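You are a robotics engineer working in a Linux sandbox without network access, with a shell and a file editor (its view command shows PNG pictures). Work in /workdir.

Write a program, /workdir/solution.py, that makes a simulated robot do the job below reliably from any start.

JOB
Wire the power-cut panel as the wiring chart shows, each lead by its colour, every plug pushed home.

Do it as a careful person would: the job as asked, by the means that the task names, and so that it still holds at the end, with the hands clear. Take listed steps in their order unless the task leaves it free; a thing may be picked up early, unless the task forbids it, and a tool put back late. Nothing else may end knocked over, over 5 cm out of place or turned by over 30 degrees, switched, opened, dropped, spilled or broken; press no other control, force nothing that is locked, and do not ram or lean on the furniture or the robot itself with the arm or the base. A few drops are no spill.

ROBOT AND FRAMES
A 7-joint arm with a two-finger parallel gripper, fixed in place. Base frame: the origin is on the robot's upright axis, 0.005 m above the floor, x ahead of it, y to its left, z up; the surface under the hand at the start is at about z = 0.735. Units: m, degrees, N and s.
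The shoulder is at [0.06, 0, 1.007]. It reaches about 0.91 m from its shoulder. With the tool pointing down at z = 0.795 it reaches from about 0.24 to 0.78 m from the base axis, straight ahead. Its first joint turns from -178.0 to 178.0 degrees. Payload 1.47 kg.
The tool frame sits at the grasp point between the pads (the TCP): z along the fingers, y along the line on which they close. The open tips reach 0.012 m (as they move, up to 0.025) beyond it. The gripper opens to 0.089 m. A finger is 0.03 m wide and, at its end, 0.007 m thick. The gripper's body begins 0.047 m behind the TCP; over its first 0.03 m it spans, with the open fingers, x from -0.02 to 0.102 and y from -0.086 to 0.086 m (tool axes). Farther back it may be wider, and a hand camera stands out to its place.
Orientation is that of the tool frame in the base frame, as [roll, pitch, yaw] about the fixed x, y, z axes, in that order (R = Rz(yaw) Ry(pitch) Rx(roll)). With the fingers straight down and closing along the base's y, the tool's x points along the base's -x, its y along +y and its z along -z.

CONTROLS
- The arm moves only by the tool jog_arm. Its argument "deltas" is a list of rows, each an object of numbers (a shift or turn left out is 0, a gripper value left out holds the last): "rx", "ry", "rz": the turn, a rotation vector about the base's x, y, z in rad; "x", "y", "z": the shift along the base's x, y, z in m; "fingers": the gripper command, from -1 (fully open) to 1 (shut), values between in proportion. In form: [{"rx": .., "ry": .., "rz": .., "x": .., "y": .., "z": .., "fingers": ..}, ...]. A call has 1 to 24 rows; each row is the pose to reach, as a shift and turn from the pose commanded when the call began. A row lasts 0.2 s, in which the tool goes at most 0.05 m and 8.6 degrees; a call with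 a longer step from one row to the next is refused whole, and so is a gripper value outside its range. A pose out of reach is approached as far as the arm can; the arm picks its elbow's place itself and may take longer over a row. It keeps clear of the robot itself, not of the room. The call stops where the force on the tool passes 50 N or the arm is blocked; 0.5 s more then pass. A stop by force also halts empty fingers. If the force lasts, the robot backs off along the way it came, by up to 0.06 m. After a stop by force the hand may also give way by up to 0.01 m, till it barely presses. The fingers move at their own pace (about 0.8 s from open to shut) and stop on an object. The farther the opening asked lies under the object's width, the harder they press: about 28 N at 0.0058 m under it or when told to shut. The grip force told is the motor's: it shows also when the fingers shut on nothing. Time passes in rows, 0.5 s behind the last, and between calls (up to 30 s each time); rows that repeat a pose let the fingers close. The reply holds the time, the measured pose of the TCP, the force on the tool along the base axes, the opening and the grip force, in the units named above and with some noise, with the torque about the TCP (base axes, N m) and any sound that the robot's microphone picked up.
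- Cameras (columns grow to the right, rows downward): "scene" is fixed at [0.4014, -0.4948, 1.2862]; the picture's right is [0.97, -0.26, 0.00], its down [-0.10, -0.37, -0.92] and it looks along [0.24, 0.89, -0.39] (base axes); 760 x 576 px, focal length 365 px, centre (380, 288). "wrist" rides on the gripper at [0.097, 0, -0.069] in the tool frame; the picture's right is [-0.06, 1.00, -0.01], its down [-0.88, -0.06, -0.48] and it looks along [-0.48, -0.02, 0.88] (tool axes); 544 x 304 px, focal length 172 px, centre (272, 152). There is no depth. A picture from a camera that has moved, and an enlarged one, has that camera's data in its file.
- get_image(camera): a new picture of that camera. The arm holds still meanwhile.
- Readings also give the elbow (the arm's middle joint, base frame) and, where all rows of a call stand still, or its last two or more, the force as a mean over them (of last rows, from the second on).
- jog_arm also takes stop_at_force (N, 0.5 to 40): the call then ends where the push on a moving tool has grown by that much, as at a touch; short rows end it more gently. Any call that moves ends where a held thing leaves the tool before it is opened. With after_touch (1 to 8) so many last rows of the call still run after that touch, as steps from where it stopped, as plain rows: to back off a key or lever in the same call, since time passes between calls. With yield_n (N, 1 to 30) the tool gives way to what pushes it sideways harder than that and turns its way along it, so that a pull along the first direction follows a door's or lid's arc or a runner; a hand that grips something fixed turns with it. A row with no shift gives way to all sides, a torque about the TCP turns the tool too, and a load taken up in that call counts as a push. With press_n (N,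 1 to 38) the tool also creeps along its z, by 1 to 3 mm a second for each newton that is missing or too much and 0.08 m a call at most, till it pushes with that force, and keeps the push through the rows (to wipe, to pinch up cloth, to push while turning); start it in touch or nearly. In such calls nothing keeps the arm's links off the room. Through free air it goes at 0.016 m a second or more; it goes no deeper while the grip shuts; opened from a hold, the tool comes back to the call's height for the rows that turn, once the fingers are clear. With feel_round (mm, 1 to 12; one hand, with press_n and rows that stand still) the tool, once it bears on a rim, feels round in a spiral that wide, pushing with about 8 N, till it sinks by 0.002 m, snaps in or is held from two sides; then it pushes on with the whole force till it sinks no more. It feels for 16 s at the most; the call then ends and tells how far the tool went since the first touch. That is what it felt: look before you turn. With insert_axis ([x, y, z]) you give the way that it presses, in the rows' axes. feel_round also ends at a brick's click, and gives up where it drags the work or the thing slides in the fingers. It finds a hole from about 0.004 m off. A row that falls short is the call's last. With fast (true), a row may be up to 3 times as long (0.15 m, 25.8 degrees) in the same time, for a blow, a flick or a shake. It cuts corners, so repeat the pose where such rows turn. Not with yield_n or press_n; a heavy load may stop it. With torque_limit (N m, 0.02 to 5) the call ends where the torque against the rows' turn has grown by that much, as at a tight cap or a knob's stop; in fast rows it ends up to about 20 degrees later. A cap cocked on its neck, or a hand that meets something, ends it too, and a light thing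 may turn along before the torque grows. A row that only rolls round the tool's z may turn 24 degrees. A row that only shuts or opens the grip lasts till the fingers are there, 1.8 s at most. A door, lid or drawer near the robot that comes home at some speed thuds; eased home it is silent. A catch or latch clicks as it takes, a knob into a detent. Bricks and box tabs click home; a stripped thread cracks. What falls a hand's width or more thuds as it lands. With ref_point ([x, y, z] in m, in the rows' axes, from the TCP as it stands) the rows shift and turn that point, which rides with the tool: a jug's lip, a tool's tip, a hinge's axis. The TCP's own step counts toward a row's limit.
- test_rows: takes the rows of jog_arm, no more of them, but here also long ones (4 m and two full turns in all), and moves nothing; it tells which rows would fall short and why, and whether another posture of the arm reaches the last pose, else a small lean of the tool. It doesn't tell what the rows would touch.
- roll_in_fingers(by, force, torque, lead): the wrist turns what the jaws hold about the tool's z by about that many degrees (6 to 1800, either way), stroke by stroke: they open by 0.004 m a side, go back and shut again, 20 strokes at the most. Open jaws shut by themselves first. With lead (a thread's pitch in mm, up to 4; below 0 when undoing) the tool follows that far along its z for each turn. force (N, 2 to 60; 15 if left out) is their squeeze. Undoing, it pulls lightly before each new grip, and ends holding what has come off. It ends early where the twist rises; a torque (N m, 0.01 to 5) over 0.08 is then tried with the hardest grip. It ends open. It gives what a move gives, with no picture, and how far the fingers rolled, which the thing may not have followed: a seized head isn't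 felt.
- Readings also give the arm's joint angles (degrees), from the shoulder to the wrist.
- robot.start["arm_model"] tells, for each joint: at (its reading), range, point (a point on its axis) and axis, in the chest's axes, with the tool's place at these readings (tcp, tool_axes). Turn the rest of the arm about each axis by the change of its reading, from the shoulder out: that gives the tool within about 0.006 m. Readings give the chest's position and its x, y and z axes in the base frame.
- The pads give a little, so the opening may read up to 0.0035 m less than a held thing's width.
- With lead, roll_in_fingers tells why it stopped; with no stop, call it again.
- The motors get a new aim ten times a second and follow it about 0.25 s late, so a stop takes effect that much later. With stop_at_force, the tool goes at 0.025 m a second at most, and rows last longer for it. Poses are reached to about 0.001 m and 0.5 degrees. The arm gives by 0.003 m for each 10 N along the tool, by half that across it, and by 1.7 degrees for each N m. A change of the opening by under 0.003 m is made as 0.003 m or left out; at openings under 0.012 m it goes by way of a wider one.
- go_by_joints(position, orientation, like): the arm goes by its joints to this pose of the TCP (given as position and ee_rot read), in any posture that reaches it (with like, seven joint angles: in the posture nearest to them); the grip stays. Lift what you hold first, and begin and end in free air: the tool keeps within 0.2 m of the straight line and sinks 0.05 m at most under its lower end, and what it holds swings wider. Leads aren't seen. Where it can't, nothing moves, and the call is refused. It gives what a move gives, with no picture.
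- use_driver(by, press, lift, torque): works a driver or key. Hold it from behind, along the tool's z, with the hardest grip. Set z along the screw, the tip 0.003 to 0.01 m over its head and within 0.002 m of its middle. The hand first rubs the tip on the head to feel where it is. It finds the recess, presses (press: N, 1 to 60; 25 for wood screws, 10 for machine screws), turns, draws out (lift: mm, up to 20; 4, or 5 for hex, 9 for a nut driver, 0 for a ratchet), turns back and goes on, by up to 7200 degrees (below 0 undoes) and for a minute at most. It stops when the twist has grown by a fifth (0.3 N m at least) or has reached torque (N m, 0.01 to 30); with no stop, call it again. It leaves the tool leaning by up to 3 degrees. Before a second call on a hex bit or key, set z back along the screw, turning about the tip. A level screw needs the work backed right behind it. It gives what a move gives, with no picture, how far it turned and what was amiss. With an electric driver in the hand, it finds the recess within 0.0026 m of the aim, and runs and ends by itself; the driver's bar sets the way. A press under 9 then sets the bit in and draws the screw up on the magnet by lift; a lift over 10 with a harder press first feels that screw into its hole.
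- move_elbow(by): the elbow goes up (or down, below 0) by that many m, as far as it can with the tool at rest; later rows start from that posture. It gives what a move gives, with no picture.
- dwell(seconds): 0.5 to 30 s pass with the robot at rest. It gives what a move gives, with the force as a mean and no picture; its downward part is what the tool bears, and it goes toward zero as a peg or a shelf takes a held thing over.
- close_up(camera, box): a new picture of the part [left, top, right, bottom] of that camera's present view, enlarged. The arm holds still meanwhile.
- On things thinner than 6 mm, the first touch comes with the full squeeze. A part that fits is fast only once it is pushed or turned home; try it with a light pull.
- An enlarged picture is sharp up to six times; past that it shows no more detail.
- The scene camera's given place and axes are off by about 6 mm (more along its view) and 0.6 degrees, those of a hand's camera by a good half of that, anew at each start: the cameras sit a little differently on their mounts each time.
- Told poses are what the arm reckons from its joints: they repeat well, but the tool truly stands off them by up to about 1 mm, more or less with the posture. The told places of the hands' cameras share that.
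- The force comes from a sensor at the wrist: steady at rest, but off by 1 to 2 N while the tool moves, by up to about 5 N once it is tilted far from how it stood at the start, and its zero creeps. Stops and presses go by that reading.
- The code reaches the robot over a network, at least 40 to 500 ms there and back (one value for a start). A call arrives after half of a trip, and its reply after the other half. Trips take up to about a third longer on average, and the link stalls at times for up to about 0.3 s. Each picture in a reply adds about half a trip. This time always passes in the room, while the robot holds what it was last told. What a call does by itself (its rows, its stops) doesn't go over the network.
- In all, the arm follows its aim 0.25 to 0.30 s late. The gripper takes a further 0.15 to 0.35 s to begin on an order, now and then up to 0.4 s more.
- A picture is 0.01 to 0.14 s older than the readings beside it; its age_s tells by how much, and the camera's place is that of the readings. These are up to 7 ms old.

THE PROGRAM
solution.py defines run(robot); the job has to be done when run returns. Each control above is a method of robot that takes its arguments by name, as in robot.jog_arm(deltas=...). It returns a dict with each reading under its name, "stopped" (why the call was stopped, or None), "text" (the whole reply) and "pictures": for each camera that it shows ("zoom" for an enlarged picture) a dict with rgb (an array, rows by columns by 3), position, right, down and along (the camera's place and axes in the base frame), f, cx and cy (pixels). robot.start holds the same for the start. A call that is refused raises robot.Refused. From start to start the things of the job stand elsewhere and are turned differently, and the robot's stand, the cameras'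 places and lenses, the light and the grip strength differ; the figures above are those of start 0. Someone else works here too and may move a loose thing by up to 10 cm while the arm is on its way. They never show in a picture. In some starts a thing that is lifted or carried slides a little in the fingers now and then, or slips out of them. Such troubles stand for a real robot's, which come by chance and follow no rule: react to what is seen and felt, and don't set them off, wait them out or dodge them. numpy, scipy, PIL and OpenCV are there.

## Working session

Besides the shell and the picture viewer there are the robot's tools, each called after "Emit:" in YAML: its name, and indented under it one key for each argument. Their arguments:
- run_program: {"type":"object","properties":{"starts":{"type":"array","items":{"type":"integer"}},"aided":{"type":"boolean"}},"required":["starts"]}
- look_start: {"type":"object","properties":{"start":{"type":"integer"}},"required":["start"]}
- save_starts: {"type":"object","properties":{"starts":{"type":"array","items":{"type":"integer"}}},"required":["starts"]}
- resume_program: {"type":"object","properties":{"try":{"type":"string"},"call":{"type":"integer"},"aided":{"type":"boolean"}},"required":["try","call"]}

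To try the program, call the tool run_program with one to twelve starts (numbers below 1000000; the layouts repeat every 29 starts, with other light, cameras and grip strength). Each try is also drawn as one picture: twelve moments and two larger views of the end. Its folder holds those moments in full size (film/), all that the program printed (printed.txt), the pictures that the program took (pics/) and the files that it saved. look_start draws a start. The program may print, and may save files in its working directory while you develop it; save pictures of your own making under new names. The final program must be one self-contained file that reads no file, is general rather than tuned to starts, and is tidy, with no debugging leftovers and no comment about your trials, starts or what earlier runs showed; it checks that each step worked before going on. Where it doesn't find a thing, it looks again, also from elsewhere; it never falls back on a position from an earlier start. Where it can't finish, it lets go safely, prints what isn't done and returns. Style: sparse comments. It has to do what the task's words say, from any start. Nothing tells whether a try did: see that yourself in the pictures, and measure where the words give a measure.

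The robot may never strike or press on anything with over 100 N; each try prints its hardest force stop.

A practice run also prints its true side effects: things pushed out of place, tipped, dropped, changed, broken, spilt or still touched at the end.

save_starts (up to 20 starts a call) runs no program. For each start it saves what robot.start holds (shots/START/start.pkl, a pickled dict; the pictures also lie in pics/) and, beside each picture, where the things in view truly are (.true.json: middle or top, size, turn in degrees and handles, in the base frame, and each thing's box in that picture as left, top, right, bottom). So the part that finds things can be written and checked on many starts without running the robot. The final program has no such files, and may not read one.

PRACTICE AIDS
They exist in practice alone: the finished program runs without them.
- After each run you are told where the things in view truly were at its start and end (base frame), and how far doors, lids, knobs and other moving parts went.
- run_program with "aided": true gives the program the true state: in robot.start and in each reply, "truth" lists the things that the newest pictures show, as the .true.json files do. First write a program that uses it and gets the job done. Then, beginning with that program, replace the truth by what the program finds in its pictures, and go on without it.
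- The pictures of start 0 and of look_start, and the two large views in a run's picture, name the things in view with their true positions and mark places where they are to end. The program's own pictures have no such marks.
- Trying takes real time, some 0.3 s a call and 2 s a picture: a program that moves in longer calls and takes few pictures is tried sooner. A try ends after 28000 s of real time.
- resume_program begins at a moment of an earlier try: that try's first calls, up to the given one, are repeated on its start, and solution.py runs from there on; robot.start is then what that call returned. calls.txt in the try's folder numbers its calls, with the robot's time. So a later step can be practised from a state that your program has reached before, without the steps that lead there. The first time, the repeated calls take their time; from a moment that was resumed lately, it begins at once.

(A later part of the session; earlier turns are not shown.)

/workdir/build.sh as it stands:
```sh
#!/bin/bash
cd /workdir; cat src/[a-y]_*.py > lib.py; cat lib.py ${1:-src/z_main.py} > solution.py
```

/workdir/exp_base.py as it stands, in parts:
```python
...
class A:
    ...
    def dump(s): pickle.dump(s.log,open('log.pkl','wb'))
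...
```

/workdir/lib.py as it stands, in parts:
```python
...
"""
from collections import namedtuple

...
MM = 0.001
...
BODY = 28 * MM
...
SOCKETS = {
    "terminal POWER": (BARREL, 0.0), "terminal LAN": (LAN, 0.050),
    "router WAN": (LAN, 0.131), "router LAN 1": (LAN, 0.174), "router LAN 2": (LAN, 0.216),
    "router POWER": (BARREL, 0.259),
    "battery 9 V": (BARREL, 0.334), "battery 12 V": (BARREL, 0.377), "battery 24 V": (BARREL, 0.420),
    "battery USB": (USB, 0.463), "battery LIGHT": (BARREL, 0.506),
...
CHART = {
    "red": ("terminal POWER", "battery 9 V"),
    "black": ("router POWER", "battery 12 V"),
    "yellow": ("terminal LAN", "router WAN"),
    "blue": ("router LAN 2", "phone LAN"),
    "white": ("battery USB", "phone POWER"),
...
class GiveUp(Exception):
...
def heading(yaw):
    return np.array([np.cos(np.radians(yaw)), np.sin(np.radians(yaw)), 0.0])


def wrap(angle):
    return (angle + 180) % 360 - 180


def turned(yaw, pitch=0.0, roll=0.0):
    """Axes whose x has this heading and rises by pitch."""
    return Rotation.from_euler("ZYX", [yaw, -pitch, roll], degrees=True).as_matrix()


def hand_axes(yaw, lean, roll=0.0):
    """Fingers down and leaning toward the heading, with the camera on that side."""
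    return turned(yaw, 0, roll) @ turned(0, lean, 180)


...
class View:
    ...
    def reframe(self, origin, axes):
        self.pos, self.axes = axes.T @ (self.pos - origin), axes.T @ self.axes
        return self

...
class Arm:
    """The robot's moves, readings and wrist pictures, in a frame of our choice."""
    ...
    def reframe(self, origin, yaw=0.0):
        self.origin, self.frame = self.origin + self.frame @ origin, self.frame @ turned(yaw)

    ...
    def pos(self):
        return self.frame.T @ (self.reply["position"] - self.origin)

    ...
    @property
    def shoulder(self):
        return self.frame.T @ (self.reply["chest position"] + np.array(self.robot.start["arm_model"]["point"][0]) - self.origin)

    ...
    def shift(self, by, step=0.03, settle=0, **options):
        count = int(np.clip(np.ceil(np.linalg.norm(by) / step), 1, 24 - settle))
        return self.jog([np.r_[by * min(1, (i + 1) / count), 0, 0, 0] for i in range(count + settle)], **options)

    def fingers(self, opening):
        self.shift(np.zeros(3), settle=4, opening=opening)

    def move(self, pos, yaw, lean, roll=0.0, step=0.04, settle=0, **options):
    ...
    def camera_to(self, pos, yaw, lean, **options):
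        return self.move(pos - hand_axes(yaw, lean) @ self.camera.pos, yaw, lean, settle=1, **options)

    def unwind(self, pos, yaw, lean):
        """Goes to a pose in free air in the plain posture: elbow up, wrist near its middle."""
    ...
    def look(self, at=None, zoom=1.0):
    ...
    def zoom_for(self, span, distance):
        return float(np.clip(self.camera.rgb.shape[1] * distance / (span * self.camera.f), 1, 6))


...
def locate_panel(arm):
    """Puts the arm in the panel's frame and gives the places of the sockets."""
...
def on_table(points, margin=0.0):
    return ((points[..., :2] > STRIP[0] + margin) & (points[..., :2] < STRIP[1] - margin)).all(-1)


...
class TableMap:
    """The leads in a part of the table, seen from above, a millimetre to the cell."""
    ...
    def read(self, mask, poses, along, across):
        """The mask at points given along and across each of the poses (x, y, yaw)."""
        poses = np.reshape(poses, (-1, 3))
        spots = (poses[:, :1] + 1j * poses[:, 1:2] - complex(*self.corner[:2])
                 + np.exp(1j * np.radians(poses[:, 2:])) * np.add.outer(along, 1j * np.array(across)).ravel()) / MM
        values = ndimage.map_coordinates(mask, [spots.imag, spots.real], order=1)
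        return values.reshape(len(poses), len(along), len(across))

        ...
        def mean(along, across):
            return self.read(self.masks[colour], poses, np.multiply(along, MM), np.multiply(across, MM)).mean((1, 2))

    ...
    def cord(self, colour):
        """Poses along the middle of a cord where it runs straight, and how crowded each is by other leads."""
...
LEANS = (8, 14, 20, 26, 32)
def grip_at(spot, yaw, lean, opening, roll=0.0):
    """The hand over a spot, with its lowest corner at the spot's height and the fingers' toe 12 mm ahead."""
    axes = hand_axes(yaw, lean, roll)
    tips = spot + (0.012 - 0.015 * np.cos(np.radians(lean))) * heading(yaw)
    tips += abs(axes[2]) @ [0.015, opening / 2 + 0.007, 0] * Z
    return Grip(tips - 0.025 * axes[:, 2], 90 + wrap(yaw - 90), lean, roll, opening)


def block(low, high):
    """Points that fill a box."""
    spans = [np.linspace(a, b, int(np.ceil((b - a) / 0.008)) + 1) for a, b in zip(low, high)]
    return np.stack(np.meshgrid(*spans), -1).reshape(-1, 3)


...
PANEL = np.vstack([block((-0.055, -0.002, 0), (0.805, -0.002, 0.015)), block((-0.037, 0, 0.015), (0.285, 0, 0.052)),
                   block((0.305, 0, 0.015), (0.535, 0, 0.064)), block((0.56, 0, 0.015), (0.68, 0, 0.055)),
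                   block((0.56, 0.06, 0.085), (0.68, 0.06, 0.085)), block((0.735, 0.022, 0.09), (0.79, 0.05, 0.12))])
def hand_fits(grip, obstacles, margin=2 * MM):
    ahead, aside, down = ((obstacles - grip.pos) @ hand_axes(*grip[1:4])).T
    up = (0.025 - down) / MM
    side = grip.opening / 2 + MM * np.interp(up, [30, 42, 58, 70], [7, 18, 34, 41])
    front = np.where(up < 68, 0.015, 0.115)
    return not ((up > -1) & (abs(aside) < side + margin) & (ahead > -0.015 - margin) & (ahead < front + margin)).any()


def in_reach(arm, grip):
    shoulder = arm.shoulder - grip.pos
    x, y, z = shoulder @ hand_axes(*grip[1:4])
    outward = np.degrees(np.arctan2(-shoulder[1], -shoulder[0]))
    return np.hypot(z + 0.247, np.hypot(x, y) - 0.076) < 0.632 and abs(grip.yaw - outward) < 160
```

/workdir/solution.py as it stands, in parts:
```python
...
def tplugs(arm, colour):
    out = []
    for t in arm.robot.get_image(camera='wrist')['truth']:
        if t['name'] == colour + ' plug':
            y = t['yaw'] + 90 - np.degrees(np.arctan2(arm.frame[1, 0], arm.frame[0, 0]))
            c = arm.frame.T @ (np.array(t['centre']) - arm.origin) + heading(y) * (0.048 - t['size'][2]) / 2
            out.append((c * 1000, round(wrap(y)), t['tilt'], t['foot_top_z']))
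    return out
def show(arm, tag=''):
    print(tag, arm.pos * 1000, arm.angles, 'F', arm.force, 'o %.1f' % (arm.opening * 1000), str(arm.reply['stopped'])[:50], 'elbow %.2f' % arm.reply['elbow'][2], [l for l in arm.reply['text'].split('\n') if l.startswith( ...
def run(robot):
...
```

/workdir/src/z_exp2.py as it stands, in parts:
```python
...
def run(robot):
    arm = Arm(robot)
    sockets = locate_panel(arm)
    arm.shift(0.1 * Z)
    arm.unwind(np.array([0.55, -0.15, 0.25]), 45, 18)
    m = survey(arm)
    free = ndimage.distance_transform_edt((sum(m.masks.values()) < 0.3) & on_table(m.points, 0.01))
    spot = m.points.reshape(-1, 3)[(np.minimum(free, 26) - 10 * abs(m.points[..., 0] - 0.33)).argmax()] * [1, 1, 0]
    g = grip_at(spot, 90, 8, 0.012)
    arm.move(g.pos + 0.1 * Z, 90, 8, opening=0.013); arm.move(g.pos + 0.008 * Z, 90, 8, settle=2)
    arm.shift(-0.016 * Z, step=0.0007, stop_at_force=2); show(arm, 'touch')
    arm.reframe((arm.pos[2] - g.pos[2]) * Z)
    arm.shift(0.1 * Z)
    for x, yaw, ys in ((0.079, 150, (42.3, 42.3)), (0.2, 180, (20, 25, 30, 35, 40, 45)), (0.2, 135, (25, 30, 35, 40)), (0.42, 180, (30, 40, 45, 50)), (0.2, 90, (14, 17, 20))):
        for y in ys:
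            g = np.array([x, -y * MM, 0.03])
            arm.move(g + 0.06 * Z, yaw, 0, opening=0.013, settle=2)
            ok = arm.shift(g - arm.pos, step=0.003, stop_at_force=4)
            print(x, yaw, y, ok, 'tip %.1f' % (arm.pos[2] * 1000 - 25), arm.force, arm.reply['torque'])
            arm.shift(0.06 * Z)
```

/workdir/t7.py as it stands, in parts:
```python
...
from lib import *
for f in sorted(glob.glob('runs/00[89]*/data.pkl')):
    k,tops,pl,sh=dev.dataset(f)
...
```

View /workdir/runs/011_start0/film.png

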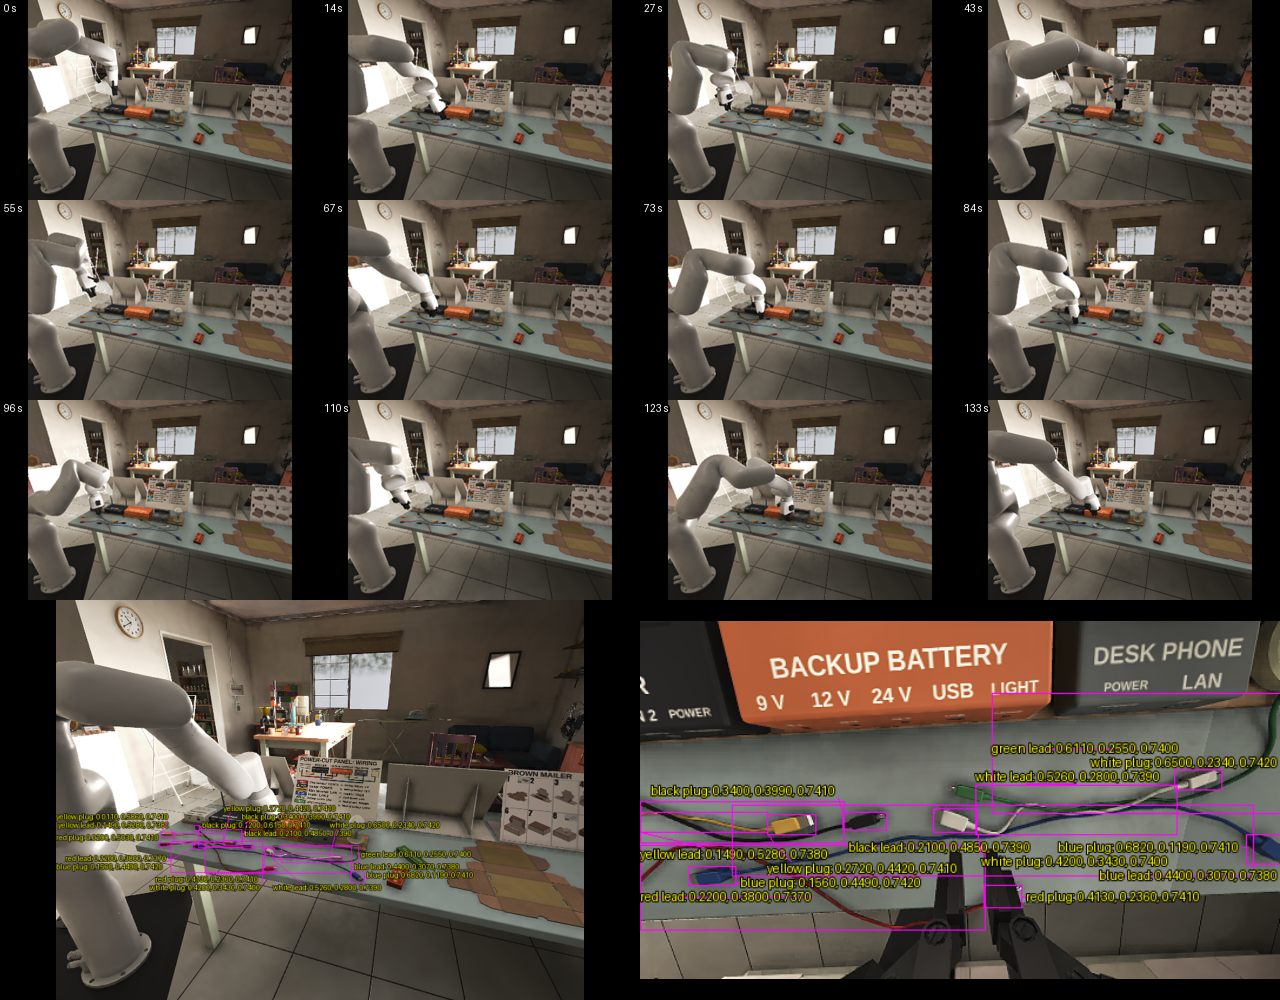

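```bash
cd /workdir && python - <<'EOF'
s=open('/workdir/src/z_exp2.py').read()
a=s.index("    for x, yaw, ys in");b=s.index("        for y in ys")
s=s[:a]+"    for x, yaw, ys in ((0.2, 180, (12, 14, 16, 18, 20, 22)), (0.2, 0, (12, 14, 16, 18, 20, 22)), (0.09, 0, (12, 14, 16, 18, 20))):\n"+s[b:]
open('/workdir/src/z_exp2.py','w').write(s)
EOF
./build.sh src/z_exp2.py
```

```text
(no output)
```

Emit:
run_program:
  starts: [0]
  aided: true

```text
start 0: the program ran to its end; ended at 167 s after 98 calls; force stops 0; side effects: none; picture: runs/013_start0/film.png
truly, at the start (base frame, m): red lead middle [0.22, 0.38, 0.737]; red plug middle [0.02, 0.503, 0.741], turned 79.0 degrees; red plug middle [0.413, 0.236, 0.741], turned -96.0 degrees; black lead middle [0.228, 0.505, 0.738]; black plug middle [0.121, 0.615, 0.741], turned 24.0 degrees; black plug middle [0.376, 0.454, 0.741], turned -101.0 degrees; yellow lead middle [0.149, 0.528, 0.738]; yellow plug middle [0.011, 0.586, 0.741], turned 75.0 degrees; yellow plug middle [0.272, 0.442, 0.741], turned -113.0 degrees; blue lead middle [0.44, 0.307, 0.738]; blue plug middle [0.156, 0.449, 0.742], turned 63.0 degrees; blue plug middle [0.682, 0.119, 0.741], turned -157.0 degrees; white lead middle [0.527, 0.295, 0.739]; white plug middle [0.416, 0.345, 0.74], turned 39.0 degrees; white plug middle [0.655, 0.258, 0.742], turned -107.0 degrees; green lead middle [0.617, 0.277, 0.739]
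truly, at the end (base frame, m): red lead middle [0.22, 0.38, 0.737]; red plug middle [0.02, 0.503, 0.741], turned 79.0 degrees; red plug middle [0.413, 0.236, 0.741], turned -96.0 degrees; black lead middle [0.228, 0.505, 0.738]; black plug middle [0.121, 0.615, 0.741], turned 24.0 degrees; black plug middle [0.376, 0.454, 0.741], turned -101.0 degrees; yellow lead middle [0.149, 0.528, 0.738]; yellow plug middle [0.011, 0.586, 0.741], turned 75.0 degrees; yellow plug middle [0.272, 0.442, 0.741], turned -113.0 degrees; blue lead middle [0.44, 0.307, 0.738]; blue plug middle [0.156, 0.449, 0.742], turned 63.0 degrees; blue plug middle [0.682, 0.119, 0.741], turned -157.0 degrees; white lead middle [0.527, 0.295, 0.739]; white plug middle [0.416, 0.345, 0.74], turned 39.0 degrees; white plug middle [0.655, 0.258, 0.742], turned -107.0 degrees; green lead middle [0.617, 0.277, 0.739]
touch [ 330.2 -169.6   28.2] [90.4  7.8 -0.1] F [-0.3  0.1  0.4] o 12.8 stopped in row 12: the force on the tool changed b elbow 1.28 []
0.2 180 12 False tip 51.7 [ 0.4 -1.3  0.9] [0.03, 0.01, 0.01]
0.2 180 14 False tip 44.3 [-0.2 -0.6  0.3] [-0.04, -0.01, 0.0]
0.2 180 16 False tip 44.2 [-0.3 -0.2  0.6] [-0.02, -0.04, 0.0]
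0.2 180 18 False tip 44.3 [-0.2 -0.5  1.1] [0.0, -0.04, 0.0]
0.2 180 20 False tip 44.1 [ 0.4 -0.2  0.4] [0.04, 0.04, 0.0]
0.2 180 22 False tip 10.8 [ 0.3 -0.8  0.3] [0.0, 0.0, -0.02]
0.2 0 12 False tip 51.9 [-0.1 -1.5  0.8] [-0.03, -0.03, -0.02]
0.2 0 14 False tip 44.5 [-0.2 -1.   0.9] [-0.02, -0.03, -0.01]
0.2 0 16 False tip 44.6 [-0.1 -0.1  0.6] [-0.04, -0.01, -0.01]
0.2 0 18 False tip 44.7 [-0.4  0.   0.8] [0.03, -0.02, 0.0]
0.2 0 20 False tip 44.5 [-0.1  0.   0.7] [-0.03, -0.02, -0.01]
0.2 0 22 False tip 10.7 [ 0.2 -1.6  0.7] [0.03, -0.04, 0.0]
0.09 0 12 False tip 52.0 [ 0.2 -0.6  0.6] [-0.01, 0.04, 0.0]
0.09 0 14 False tip 36.5 [ 1.1 -0.  -0.4] [-0.02, 0.01, -0.02]
0.09 0 16 False tip 33.7 [ 2.  -0.3 -0.6] [-0.03, -0.05, -0.05]
0.09 0 18 False tip 32.7 [ 2.6  0.2 -0.6] [0.0, 0.0, -0.06]
0.09 0 20 False tip 11.4 [ 0.3 -0.7  0.8] [0.02, 0.0, -0.01]
```

```bash
cd /workdir && python - <<'EOF'
s=open('/workdir/src/d_hand.py').read()
s=s.replace("np.interp(up, [30, 42, 58, 70], [7, 18, 34, 41])","np.interp(up, [6, 7, 40, 50, 57, 70], [7, 15, 15, 24, 34, 41])")
open('/workdir/src/d_hand.py','w').write(s)
EOF
cat > src/e_job.py <<'EOF'
# ---------------------------------------------------------------- the job

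LAMP = np.array([0.76, 0.0, 0.0])
CARRY_HEIGHT = 0.085
SEARCH = 2.2 * MM * np.array([(0, 0), (0, 1), (0, -1), (1, 0.5), (-1, 0.5), (1, -0.5), (-1, -0.5), (0, 2), (0, -2)])


def cord_path(socket, end, end_yaw, handle):
    """About where a cord will lie between a socket and its other end."""
    t = np.linspace(0, 1, 40)[:, None]
    a, d = socket * [1, 1, 0] - 0.03 * Y, end * [1, 1, 0] - 0.02 * heading(end_yaw)
    b, c = a - handle * Y, d - handle * heading(end_yaw)
    return (1 - t) ** 3 * a + 3 * t * (1 - t) ** 2 * b + 3 * t ** 2 * (1 - t) * c + t ** 3 * d


class Wiring:
    def __init__(self, arm, sockets):
        self.arm, self.sockets = arm, sockets
        self.filled = set()
        self.table, self.loose = None, []
        self.failures = dict.fromkeys(SOCKETS, 0)

    def open_sockets(self, colour):
        return [socket for socket in CHART[colour] if socket not in self.filled]

    # ---- looking

    def loose_plugs(self, table, colour):
        seated = [self.sockets[socket] * [1, 1, 0] for socket in CHART[colour] if socket in self.filled]
        return [plug for plug in table.plugs(colour)
                if not any(np.linalg.norm(plug.pos - place) < 0.035 and abs(plug.yaw % 180 - 90) < 30 for place in seated)]

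    def survey(self):
        """Maps the table and pairs each loose plug with its socket."""
        arm, views = self.arm, []
        for x in np.linspace(0, 0.78, 5)[::1 if arm.pos[0] < 0.35 else -1]:
            arm.camera_to(np.array([x, -0.11, 0.33]), 0, 18, opening=0.02)
            views.append(arm.look(np.array([x, -0.11, 0]), arm.zoom_for(0.5, 0.33)))
        self.table, self.loose = TableMap(views, (-0.12, -0.25), (0.91, 0)), []
        for colour in CHART:
            sockets = self.open_sockets(colour)
            plugs = self.loose_plugs(self.table, colour)[:len(sockets)] if sockets else []
            plugs.sort(key=lambda plug: (-plug.width, plug.pos[0]))
            if len(plugs) == 1 and len(sockets) == 2 and plugs[0].yaw < 90:
                sockets.reverse()
            self.loose += zip(plugs, sockets)

    def look_closer(self, spot):
        self.arm.camera_to(spot * [1, 1, 0] + 0.23 * Z, 90, 18)
        view = self.arm.look(spot, self.arm.zoom_for(0.28, 0.23))
        return TableMap([view], spot - 0.08, spot + 0.08)

    def touch_table(self):
        """Sets the frame's height by touch, and with it the camera's place along the hand."""
        arm, points = self.arm, self.table.points
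        room = ndimage.distance_transform_edt((self.table.others(None) < 0.3) & on_table(points, 0.01))
        spot = points.reshape(-1, 3)[(np.minimum(room, 28) - 10 * abs(points[..., 0] - 0.33)).argmax()] * [1, 1, 0]
        grip = grip_at(spot, 90, 0, 0.013)
        arm.move(grip.pos + 0.08 * Z, 90, 0, opening=grip.opening)
        arm.move(grip.pos + 0.012 * Z, 90, 0, settle=2)
        if arm.shift(-0.02 * Z, step=0.9 * MM, stop_at_force=2):
            raise GiveUp("the table is not where it was seen")
        offset = (arm.pos[2] - grip.pos[2] - 0.2 * MM) * Z
        arm.reframe(offset)
        arm.camera_error[:3] -= offset @ arm.camera.axes
        arm.shift(0.1 * Z)

    # ---- planning

    def obstacles(self, spare=None):
        parts = [PANEL] + [self.sockets[socket] + block((-0.008, -0.045, 0), (0.008, 0, 0.007)) for socket in self.filled]
        for plug, _ in self.loose:
            if spare is None or plug.colour != spare.colour or np.linalg.norm(plug.pos - spare.pos) > 0.01:
                half = plug.width / 2
                parts.append(plug.pos + block((-0.014, -half, 0.012), (0.018, half, 0.012)) @ turned(plug.yaw).T)
        return np.vstack(parts)

    def plug_grip(self, plug, socket, table, obstacles):
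        """A grip on the plug that also serves at its socket, or None."""
        pose, others, half = [*plug.pos[:2], plug.yaw], table.others(plug.colour), plug.width / 2
        if table.read(others, pose, np.arange(-16, 12) * MM, [-2 * MM, 2 * MM]).max(1).min() > 0.5:
            return None
        beside = np.outer([-1, 1], half + np.arange(0, 12) * MM).ravel()
        crowded = table.read(others, pose, np.arange(-19, 13) * MM, beside).max() > 0.5
        for lean in LEANS:
            grip = grip_at(plug.pos + (4 * MM if crowded else 1.3 * MM) * Z, plug.yaw, lean, plug.width + 7 * MM)
            at_socket = grip_at(self.sockets[socket], 90, lean, 0)
            if in_reach(self.arm, grip) and in_reach(self.arm, at_socket) and hand_fits(grip, obstacles):
                return grip
        return None

    def in_the_way(self, plug, socket):
        off = plug.pos - self.sockets[socket]
        return abs(off[0]) < 0.04 and off[1] > -0.08

    def hindrance(self, plug, socket):
        """How much it would get in the way of the rest to put this plug in now."""
        place, cost = self.sockets[socket], 0.0
        mate = next((p for p, _ in self.loose if p.colour == plug.colour and p is not plug), None)
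        if mate:
            path = cord_path(place, mate.pos, mate.yaw, 0.1)
            cost += 8 * max(0, np.linalg.norm(plug.pos - mate.pos) - np.linalg.norm(place - mate.pos) - 0.05)
        else:
            fixed = next((self.sockets[s] for s in CHART[plug.colour] if s != socket), LAMP)
            path = cord_path(place, fixed, 90, 0.1 if fixed is LAMP else 0.15)
        for other, its_socket in self.loose:
            if other is not plug:
                cost += 3 * self.in_the_way(other, socket)
            if other.colour != plug.colour:
                ends = [self.sockets[s][0] for s in CHART[other.colour]]
                passes = (other.pos[0] - place[0]) * (self.sockets[its_socket][0] - place[0]) < 0
                cost += 2 * (passes and np.ptp(ends) < 0.2)
                cost += 0.6 * (np.linalg.norm(path - other.pos, axis=1).min() < 0.025)
                cost += 0.3 * (not mate and path[:, 0].min() < other.pos[0] < path[:, 0].max())
        return cost

    def choose(self):
        def cost(task):
            awkward = self.plug_grip(*task, self.table, self.obstacles(task[0])) is None
            return self.failures[task[1]] * 0.5 + (min(1.5, 0.5 + self.hindrance(*task)) if awkward else self.hindrance(*task))

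        return min(self.loose, key=cost)

    # ---- handling

    def take(self, grip):
        """Comes down into a grip and shuts the fingers; tells whether the way was free."""
        arm = self.arm
        arm.move(grip.pos + 0.085 * Z, *grip[1:4], opening=grip.opening)
        arm.move(grip.pos + 0.035 * Z, *grip[1:4], settle=1)
        arm.move(grip.pos, *grip[1:4], step=3 * MM, stop_at_force=5)
        if arm.pos[2] > grip.pos[2] + 3 * MM:
            return False
        arm.fingers(0)
        return True

    def let_go(self):
        self.arm.fingers(max(0.013, self.arm.opening + 7 * MM))
        self.arm.shift(0.03 * Z, step=0.01)
        self.arm.shift(max(0, 0.15 - self.arm.pos[2]) * Z)

    def wire(self, plug, socket):
        """One try at putting a plug in its socket, or at laying it where that can be done."""
        arm = self.arm
        close = self.look_closer(plug.pos)
        again = [p for p in self.loose_plugs(close, plug.colour) if np.linalg.norm(p.pos - plug.pos) < 0.01]
        if not again:
            return False
        plug = again[0]
        grip = self.plug_grip(plug, socket, close, self.obstacles(plug))
        if grip is None:
            return self.move_clear(plug, socket)
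        kind = SOCKETS[socket][0]
        if not self.take(grip) or abs(arm.opening - kind.width) > 1.0 * MM:
            self.let_go()
            return False
        held = (plug.pos + kind.height / 2 * Z - arm.pos) @ arm.axes * [1, 0, 1]
        mouth = self.sockets[socket] - (BODY / 2 + kind.tip) * Y - hand_axes(90, grip.lean) @ held
        before = np.array([mouth[0], mouth[1] - 0.02, CARRY_HEIGHT])
        arm.shift((CARRY_HEIGHT - arm.pos[2]) * Z, step=0.015)
        arm.move(arm.pos + (before - arm.pos) * [0.4, 0.2, 1], 90, grip.lean, step=0.02)
        arm.move(before, 90, grip.lean, step=0.02, settle=1)
        self.check_held(plug.colour, kind, held, grip.lean)
        done = self.push_home(mouth, kind, grip.lean)
        if done:
            self.filled.add(socket)
        else:
            arm.move(before, 90, grip.lean)
            arm.move(np.array([before[0], -0.1, grip.pos[2] + 0.005]), 90, grip.lean, step=0.01)
        self.let_go()
        return done

    def check_held(self, colour, kind, held, lean):
        pass

    def push_home(self, mouth, kind, lean):
        """Feels for the socket round the place where the tip meets the face, and pushes till the plug snaps in."""
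        arm = self.arm
        for aside, up in SEARCH:
            start = mouth + [aside, -3 * MM, up]
            arm.move(start - 2 * MM * Y, 90, lean, step=0.01, settle=1)
            arm.move(start, 90, lean, settle=2)
            free, advance = arm.force, np.zeros(3)
            step = 8 * MM * Y
            for _ in range(16):
                arm.shift(step, step=2 * MM, settle=2)
                advance += step
                load, depth = arm.force - free, arm.pos[1] - mouth[1]
                self.trace(load, arm.pos - mouth)
                if "snap" in arm.reply["text"]:
                    arm.shift(arm.pos - start - advance, step=3 * MM, settle=2)
                    self.trace(arm.force - free, arm.pos - mouth)
                    return True
                if -load[1] > (40 if depth > 3 * MM else 14) or arm.reply["stopped"]:
                    break
                step = 2.5 * MM * Y + 0.15 * MM * load * [1, 0, 1]
            arm.shift(-advance, step=4 * MM, settle=1)
        return False

    def lead_grips(self, plug):
        """Grips on a plug or its cord, the nearest to the plug first."""
        table = self.table
        others, obstacles = table.others(plug.colour), self.obstacles(plug)
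        poses = table.cord(plug.colour)
        distances = np.linalg.norm(poses[:, :2] - plug.pos[:2], axis=1)
        crowd = table.read(others, poses, np.arange(-17, 18, 2) * MM, np.arange(-13, 14, 2) * MM).max((1, 2))
        if table.read(others, [*plug.pos[:2], plug.yaw], np.arange(-16, 16) * MM, [0]).max() < 0.5:
            for roll in (0, 14, -14):
                for lean in (0, 14, 28):
                    for yaw in (plug.yaw, plug.yaw + 180):
                        grip = grip_at(plug.pos + MM * Z, yaw, lean, plug.width + 6 * MM, roll)
                        if not (roll and lean) and in_reach(self.arm, grip) and hand_fits(grip, obstacles):
                            yield grip
        obstacles = self.obstacles()
        for i in np.argsort(distances):
            if distances[i] > 0.036 and crowd[i] < 0.45:
                for lean in (0, 14, 28):
                    for yaw in (poses[i, 2], poses[i, 2] + 180):
                        grip = grip_at(np.r_[poses[i, :2], 0.5 * MM] + 3 * MM * heading(yaw), yaw, lean, 0.013)
                        if in_reach(self.arm, grip) and hand_fits(grip, obstacles):
                            yield grip

    def clear_place(self, plug, socket, grip):
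        """Where the hand should take its grip so that the plug lies free, or None."""
        others, obstacles = self.table.others(plug.colour), self.obstacles(plug)
        poses = np.array([(plug.pos[0] + x, y, 90 + wrap(plug.yaw + turn - 90)) for x in np.arange(-0.08, 0.081, 0.01)
                          for y in np.arange(-0.16, -0.06, 0.008) for turn in range(-75, 76, 15)])
        shifts, turns = poses[:, :2] - plug.pos[:2], wrap(poses[:, 2] - plug.yaw)
        crowd = self.table.read(others, poses, np.arange(-28, 29, 2) * MM, np.arange(-22, 23, 2) * MM).mean((1, 2))
        costs = (np.linalg.norm(shifts, axis=1) + 2 * np.maximum(0, shifts @ heading(plug.yaw)[:2] + 0.01)
                 + 0.0012 * abs(turns) + 0.8 * crowd)
        wanted = [s for _, s in self.loose if s != socket]
        for i in np.argsort(costs):
            laid = plug._replace(pos=np.r_[poses[i, :2], 0], yaw=poses[i, 2])
            there = grip._replace(pos=laid.pos + turned(turns[i]) @ (grip.pos - plug.pos), yaw=grip.yaw + turns[i])
            if (on_table(laid.pos, 0.035) and on_table(there.pos) and abs(there.yaw - 90) < 180
                    and not any(self.in_the_way(laid, s) for s in wanted)
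                    and in_reach(self.arm, there) and hand_fits(there, obstacles)
                    and self.plug_grip(laid, socket, self.table, obstacles)):
                return there
        return None

    def move_clear(self, plug, socket):
        arm = self.arm
        for grip in islice(self.lead_grips(plug), 6):
            there = self.clear_place(plug, socket, grip)
            if there:
                held = self.take(grip) and arm.opening > 1.5 * MM
                if held:
                    arm.shift(0.025 * Z, step=0.01)
                    arm.move(there.pos + 0.025 * Z, *there[1:4], step=0.01, stop_at_force=8)
                    arm.shift(-0.022 * Z, step=0.004, stop_at_force=4)
                self.let_go()
                return held
        return False

    def work(self):
        self.survey()
        self.touch_table()
        for _ in range(24):
            if not any(self.open_sockets(colour) for colour in CHART) or not self.loose:
                return
            plug, socket = self.choose()
            if not self.wire(plug, socket):
                self.failures[socket] += 1
            self.survey()


EOF
sed -i 's/^from collections import namedtuple/from collections import namedtuple\nfrom itertools import islice/' src/a_base.py
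cat > src/z_main.py <<'EOF'
def run(robot):
    arm = Arm(robot)
    job = Wiring(arm, locate_panel(arm))
    arm.shift(0.1 * Z)
    arm.unwind(np.array([0.55, -0.15, 0.25]), 45, 18)
    job.work()
EOF
cat > src/z_dev.py <<'EOF'


# ======== development logging
import pickle
np.set_printoptions(precision=1, suppress=True, linewidth=200)
LOG = []; DATA = {'held': [], 'maps': []}; BRIEF = []
def log(*a): LOG.append(' '.join(str(x) for x in a))
def P(p): return '%s%d(%.0f,%.0f,%.0f;%.2f)' % (p.colour, p.width * 1000 + .5, p.pos[0] * 1e3, p.pos[1] * 1e3, p.yaw, p.score)
def tplugs(arm, truth, colour):
    out = []
    for t in truth or []:
        if t['name'] == colour + ' plug':
            y = t['yaw'] + 90 - np.degrees(np.arctan2(arm.frame[1, 0], arm.frame[0, 0]))
            c = arm.frame.T @ (np.array(t['centre']) - arm.origin) + heading(y) * (0.048 - t['size'][2]) / 2
            out.append((c, round(wrap(y)), t['tilt'], t['foot_top_z']))
    return out
def wrapm(name, after, before=None):
    f = getattr(Wiring, name)
    def g(self, *a, **k):
        if before: before(self, *a, **k)
        r = f(self, *a, **k)
        if after: after(self, r, *a, **k)
        return r
    setattr(Wiring, name, g)
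def _survey(s, r):
    n = len(DATA['maps'])
    im = np.clip(np.exp(s.table.contrast) * 140, 0, 255).astype(np.uint8)[::-1, :, ::-1].copy()
    for p, so in s.loose:
        q = [(p.pos + turned(p.yaw) @ [a, b, 0] - s.table.corner) * 1000 for a, b in ((-.016, -.011), (-.016, .011), (.016, .011), (.034, 0), (.016, -.011))]
        cv2.polylines(im, [np.array([(x, im.shape[0] - 1 - y) for x, y, _ in q]).round().astype(np.int32)], True, (255, 0, 255), 1)
    cv2.putText(im, str(n), (4, 16), 0, 0.6, (0, 255, 255), 2)
    DATA['maps'].append(im)
    log('--- survey', n, 't=%.0f' % s.arm.reply['t'], 'elbow %.2f' % s.arm.reply['elbow'][2], ' '.join(P(p) for p, _ in s.loose))
wrapm('survey', _survey)
wrapm('touch_table', lambda s, r: log('table', s.arm.origin * 1000, s.arm.camera_error * 1000, 'shoulder', s.arm.shoulder * 1000))
wrapm('choose', lambda s, r: log('choose', P(r[0]), r[1], {so: round(float(s.hindrance(p, so)), 1) for p, so in s.loose}))
def _wire(s, r, p, so):
    log('wire', so, r); BRIEF.append(so.split()[0][0] + so.split(' ', 1)[1].replace(' ', '')[:4] + ('' if so in s.filled else '~' if r else '!'))
wrapm('wire', _wire)
wrapm('move_clear', lambda s, r, p, so: log('move_clear', P(p), r))
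wrapm('clear_place', lambda s, r, *a: log('  place', r and (r.pos * 1000, r[1:])))
wrapm('take', lambda s, r, g: log('  take', g.pos * 1000, np.array(g[1:4]), r, 'off', (s.arm.pos - g.pos) * 1000, 'o %.1f' % (s.arm.opening * 1000), s.arm.force))
Wiring.trace = lambda s, load, off: log('    push', off * 1000, load, 'snap' in s.arm.reply['text'], s.arm.angles, 'o %.1f' % (s.arm.opening * 1000))
def _held(s, r, colour, kind, held, lean):
    arm = s.arm; c = arm.pos + arm.axes @ held
    v = arm.look(c, 4)
    t = tplugs(arm, arm.robot.get_image(camera='wrist').get('truth'), colour)
    t = min(t, key=lambda q: np.linalg.norm(q[0] - c)) if t else None
    log('  held', r, t and ((t[0] - c) * 1000, t[1:]), 'o %.1f' % (arm.opening * 1000))
    DATA['held'].append(dict(view=dict(v.__dict__, rgb=v.rgb.astype(np.uint8)), c=c, colour=colour, kind=tuple(kind), t=t, lean=lean, pos=arm.pos, axes=arm.axes))
wrapm('check_held', _held)
_jog = Arm.jog
def jog(self, steps, *a, **k):
    r = _jog(self, steps, *a, **k)
    heard = [l for l in self.reply['text'].split('\n') if l.startswith('heard') and 'snap' not in l]
    if not r or heard: log('      !', str(self.reply['stopped'])[:110], heard, self.pos * 1000, self.force)
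    return r
Arm.jog = jog
_run = run
def run(robot):
    import traceback
    try: _run(robot)
    except Exception: log(traceback.format_exc()); print(traceback.format_exc()[-600:])
    open('log.txt', 'w').write('\n'.join(LOG) + '\n')
    maps = DATA.pop('maps')
    for i in range(0, len(maps), 6): cv2.imwrite('maps%d.png' % (i // 6), np.vstack(maps[i:i + 6]))
    pickle.dump(DATA, open('data.pkl', 'wb'))
    print(' '.join(BRIEF))
EOF
cat > build.sh <<'EOF'
#!/bin/bash
cd /workdir; cat src/[a-y]_*.py > lib.py
if [ "$1" = dev ]; then cat lib.py src/z_main.py src/z_dev.py $2 > solution.py; else cat lib.py ${1:-src/z_main.py} > solution.py; fi
python -c "import solution"
EOF
./build.sh dev
```

```text
(no output)
```

Emit:
run_program:
  starts: [0,1]
  aided: true

```text
start 0: the program ran to its end; ended at 1026 s after 654 calls; force stops 0; side effects: none; picture: runs/014_start0/film.png
truly, at the start (base frame, m): red lead middle [0.22, 0.38, 0.737]; red plug middle [0.02, 0.503, 0.741], turned 79.0 degrees; red plug middle [0.413, 0.236, 0.741], turned -96.0 degrees; black lead middle [0.228, 0.505, 0.738]; black plug middle [0.121, 0.615, 0.741], turned 24.0 degrees; black plug middle [0.376, 0.454, 0.741], turned -101.0 degrees; yellow lead middle [0.149, 0.528, 0.738]; yellow plug middle [0.011, 0.586, 0.741], turned 75.0 degrees; yellow plug middle [0.272, 0.442, 0.741], turned -113.0 degrees; blue lead middle [0.44, 0.307, 0.738]; blue plug middle [0.156, 0.449, 0.742], turned 63.0 degrees; blue plug middle [0.682, 0.119, 0.741], turned -157.0 degrees; white lead middle [0.527, 0.295, 0.739]; white plug middle [0.416, 0.345, 0.74], turned 39.0 degrees; white plug middle [0.655, 0.258, 0.742], turned -107.0 degrees; green lead middle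 [0.617, 0.277, 0.739]
truly, at the end (base frame, m): red lead middle [0.167, 0.467, 0.747]; red plug middle [0.078, 0.655, 0.769], turned -31.0 degrees; red plug middle [0.361, 0.477, 0.77], turned -32.0 degrees; black lead middle [0.298, 0.425, 0.758]; black plug middle [0.297, 0.518, 0.77], turned -33.0 degrees; black plug middle [0.398, 0.455, 0.769], turned -32.0 degrees; yellow lead middle [0.113, 0.537, 0.756]; yellow plug middle [0.122, 0.631, 0.769], turned -32.0 degrees; yellow plug middle [0.191, 0.587, 0.769], turned -31.0 degrees; blue lead middle [0.387, 0.317, 0.745]; blue plug middle [0.262, 0.542, 0.769], turned -32.0 degrees; blue plug middle [0.629, 0.313, 0.769], turned -32.0 degrees; white lead middle [0.495, 0.316, 0.764]; white plug middle [0.47, 0.408, 0.77], turned -32.0 degrees; white plug middle [0.58, 0.34, 0.769], turned -32.0 degrees; green lead middle [0.601, 0.266, 0.745]
pPOWE bLIGH~ bLIGH bUSB pLAN b12V~ b12V tLAN tPOWE rPOWE rWAN! rWAN! rWAN b9V rLAN2

start 1: the program ran to its end; ended at 720 s after 473 calls; force stops 0; side effects: none; picture: runs/014_start1/film.png
truly, at the start (base frame, m): red lead middle [0.485, 0.016, 0.749]; red plug middle [0.349, 0.245, 0.752], turned 34.0 degrees; red plug middle [0.618, -0.213, 0.752], turned -143.0 degrees; black lead middle [0.427, 0.183, 0.749]; black plug middle [0.322, 0.304, 0.752], turned 49.0 degrees; black plug middle [0.526, 0.055, 0.752], turned -140.0 degrees; yellow lead middle [0.43, 0.233, 0.749]; yellow plug middle [0.393, 0.376, 0.752], turned 19.0 degrees; yellow plug middle [0.527, 0.134, 0.752], turned -110.0 degrees; blue lead middle [0.537, -0.073, 0.749]; blue plug middle [0.36, 0.19, 0.752], turned 36.0 degrees; blue plug middle [0.72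, -0.333, 0.752], turned -145.0 degrees; white lead middle [0.671, -0.177, 0.749]; white plug middle [0.589, -0.077, 0.751], turned 70.0 degrees; white plug middle [0.729, -0.301, 0.752], turned -157.0 degrees; green lead middle [0.719, -0.173, 0.75]
truly, at the end (base frame, m): red lead middle [0.39, 0.191, 0.759]; red plug middle [0.397, 0.393, 0.78], turned -57.0 degrees; red plug middle [0.575, 0.111, 0.78], turned -58.0 degrees; black lead middle [0.51, 0.081, 0.77]; black plug middle [0.536, 0.175, 0.781], turned -167.0 degrees; black plug middle [0.599, 0.075, 0.78], turned -57.0 degrees; yellow lead middle [0.376, 0.275, 0.767]; yellow plug middle [0.426, 0.353, 0.78], turned -58.0 degrees; yellow plug middle [0.469, 0.284, 0.78], turned -58.0 degrees; blue lead middle [0.521, -0.034, 0.757]; blue plug middle [0.515, 0.212, 0.78], turned -58.0 degrees; blue plug middle [0.744, -0.154, 0.78], turned -59.0 degrees; white lead middle [0.621, -0.092, 0.772]; white plug middle [0.644, 0.002, 0.78], turned -58.0 degrees; white plug middle [0.712, -0.108, 0.78], turned -58.0 degrees; green lead middle [0.698, -0.183, 0.756]
pPOWE b12V rWAN rPOWE~ rPOWE~ rPOWE bLIGH~ bLIGH bUSB pLAN rLAN2 tLAN tPOWE b9V
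```

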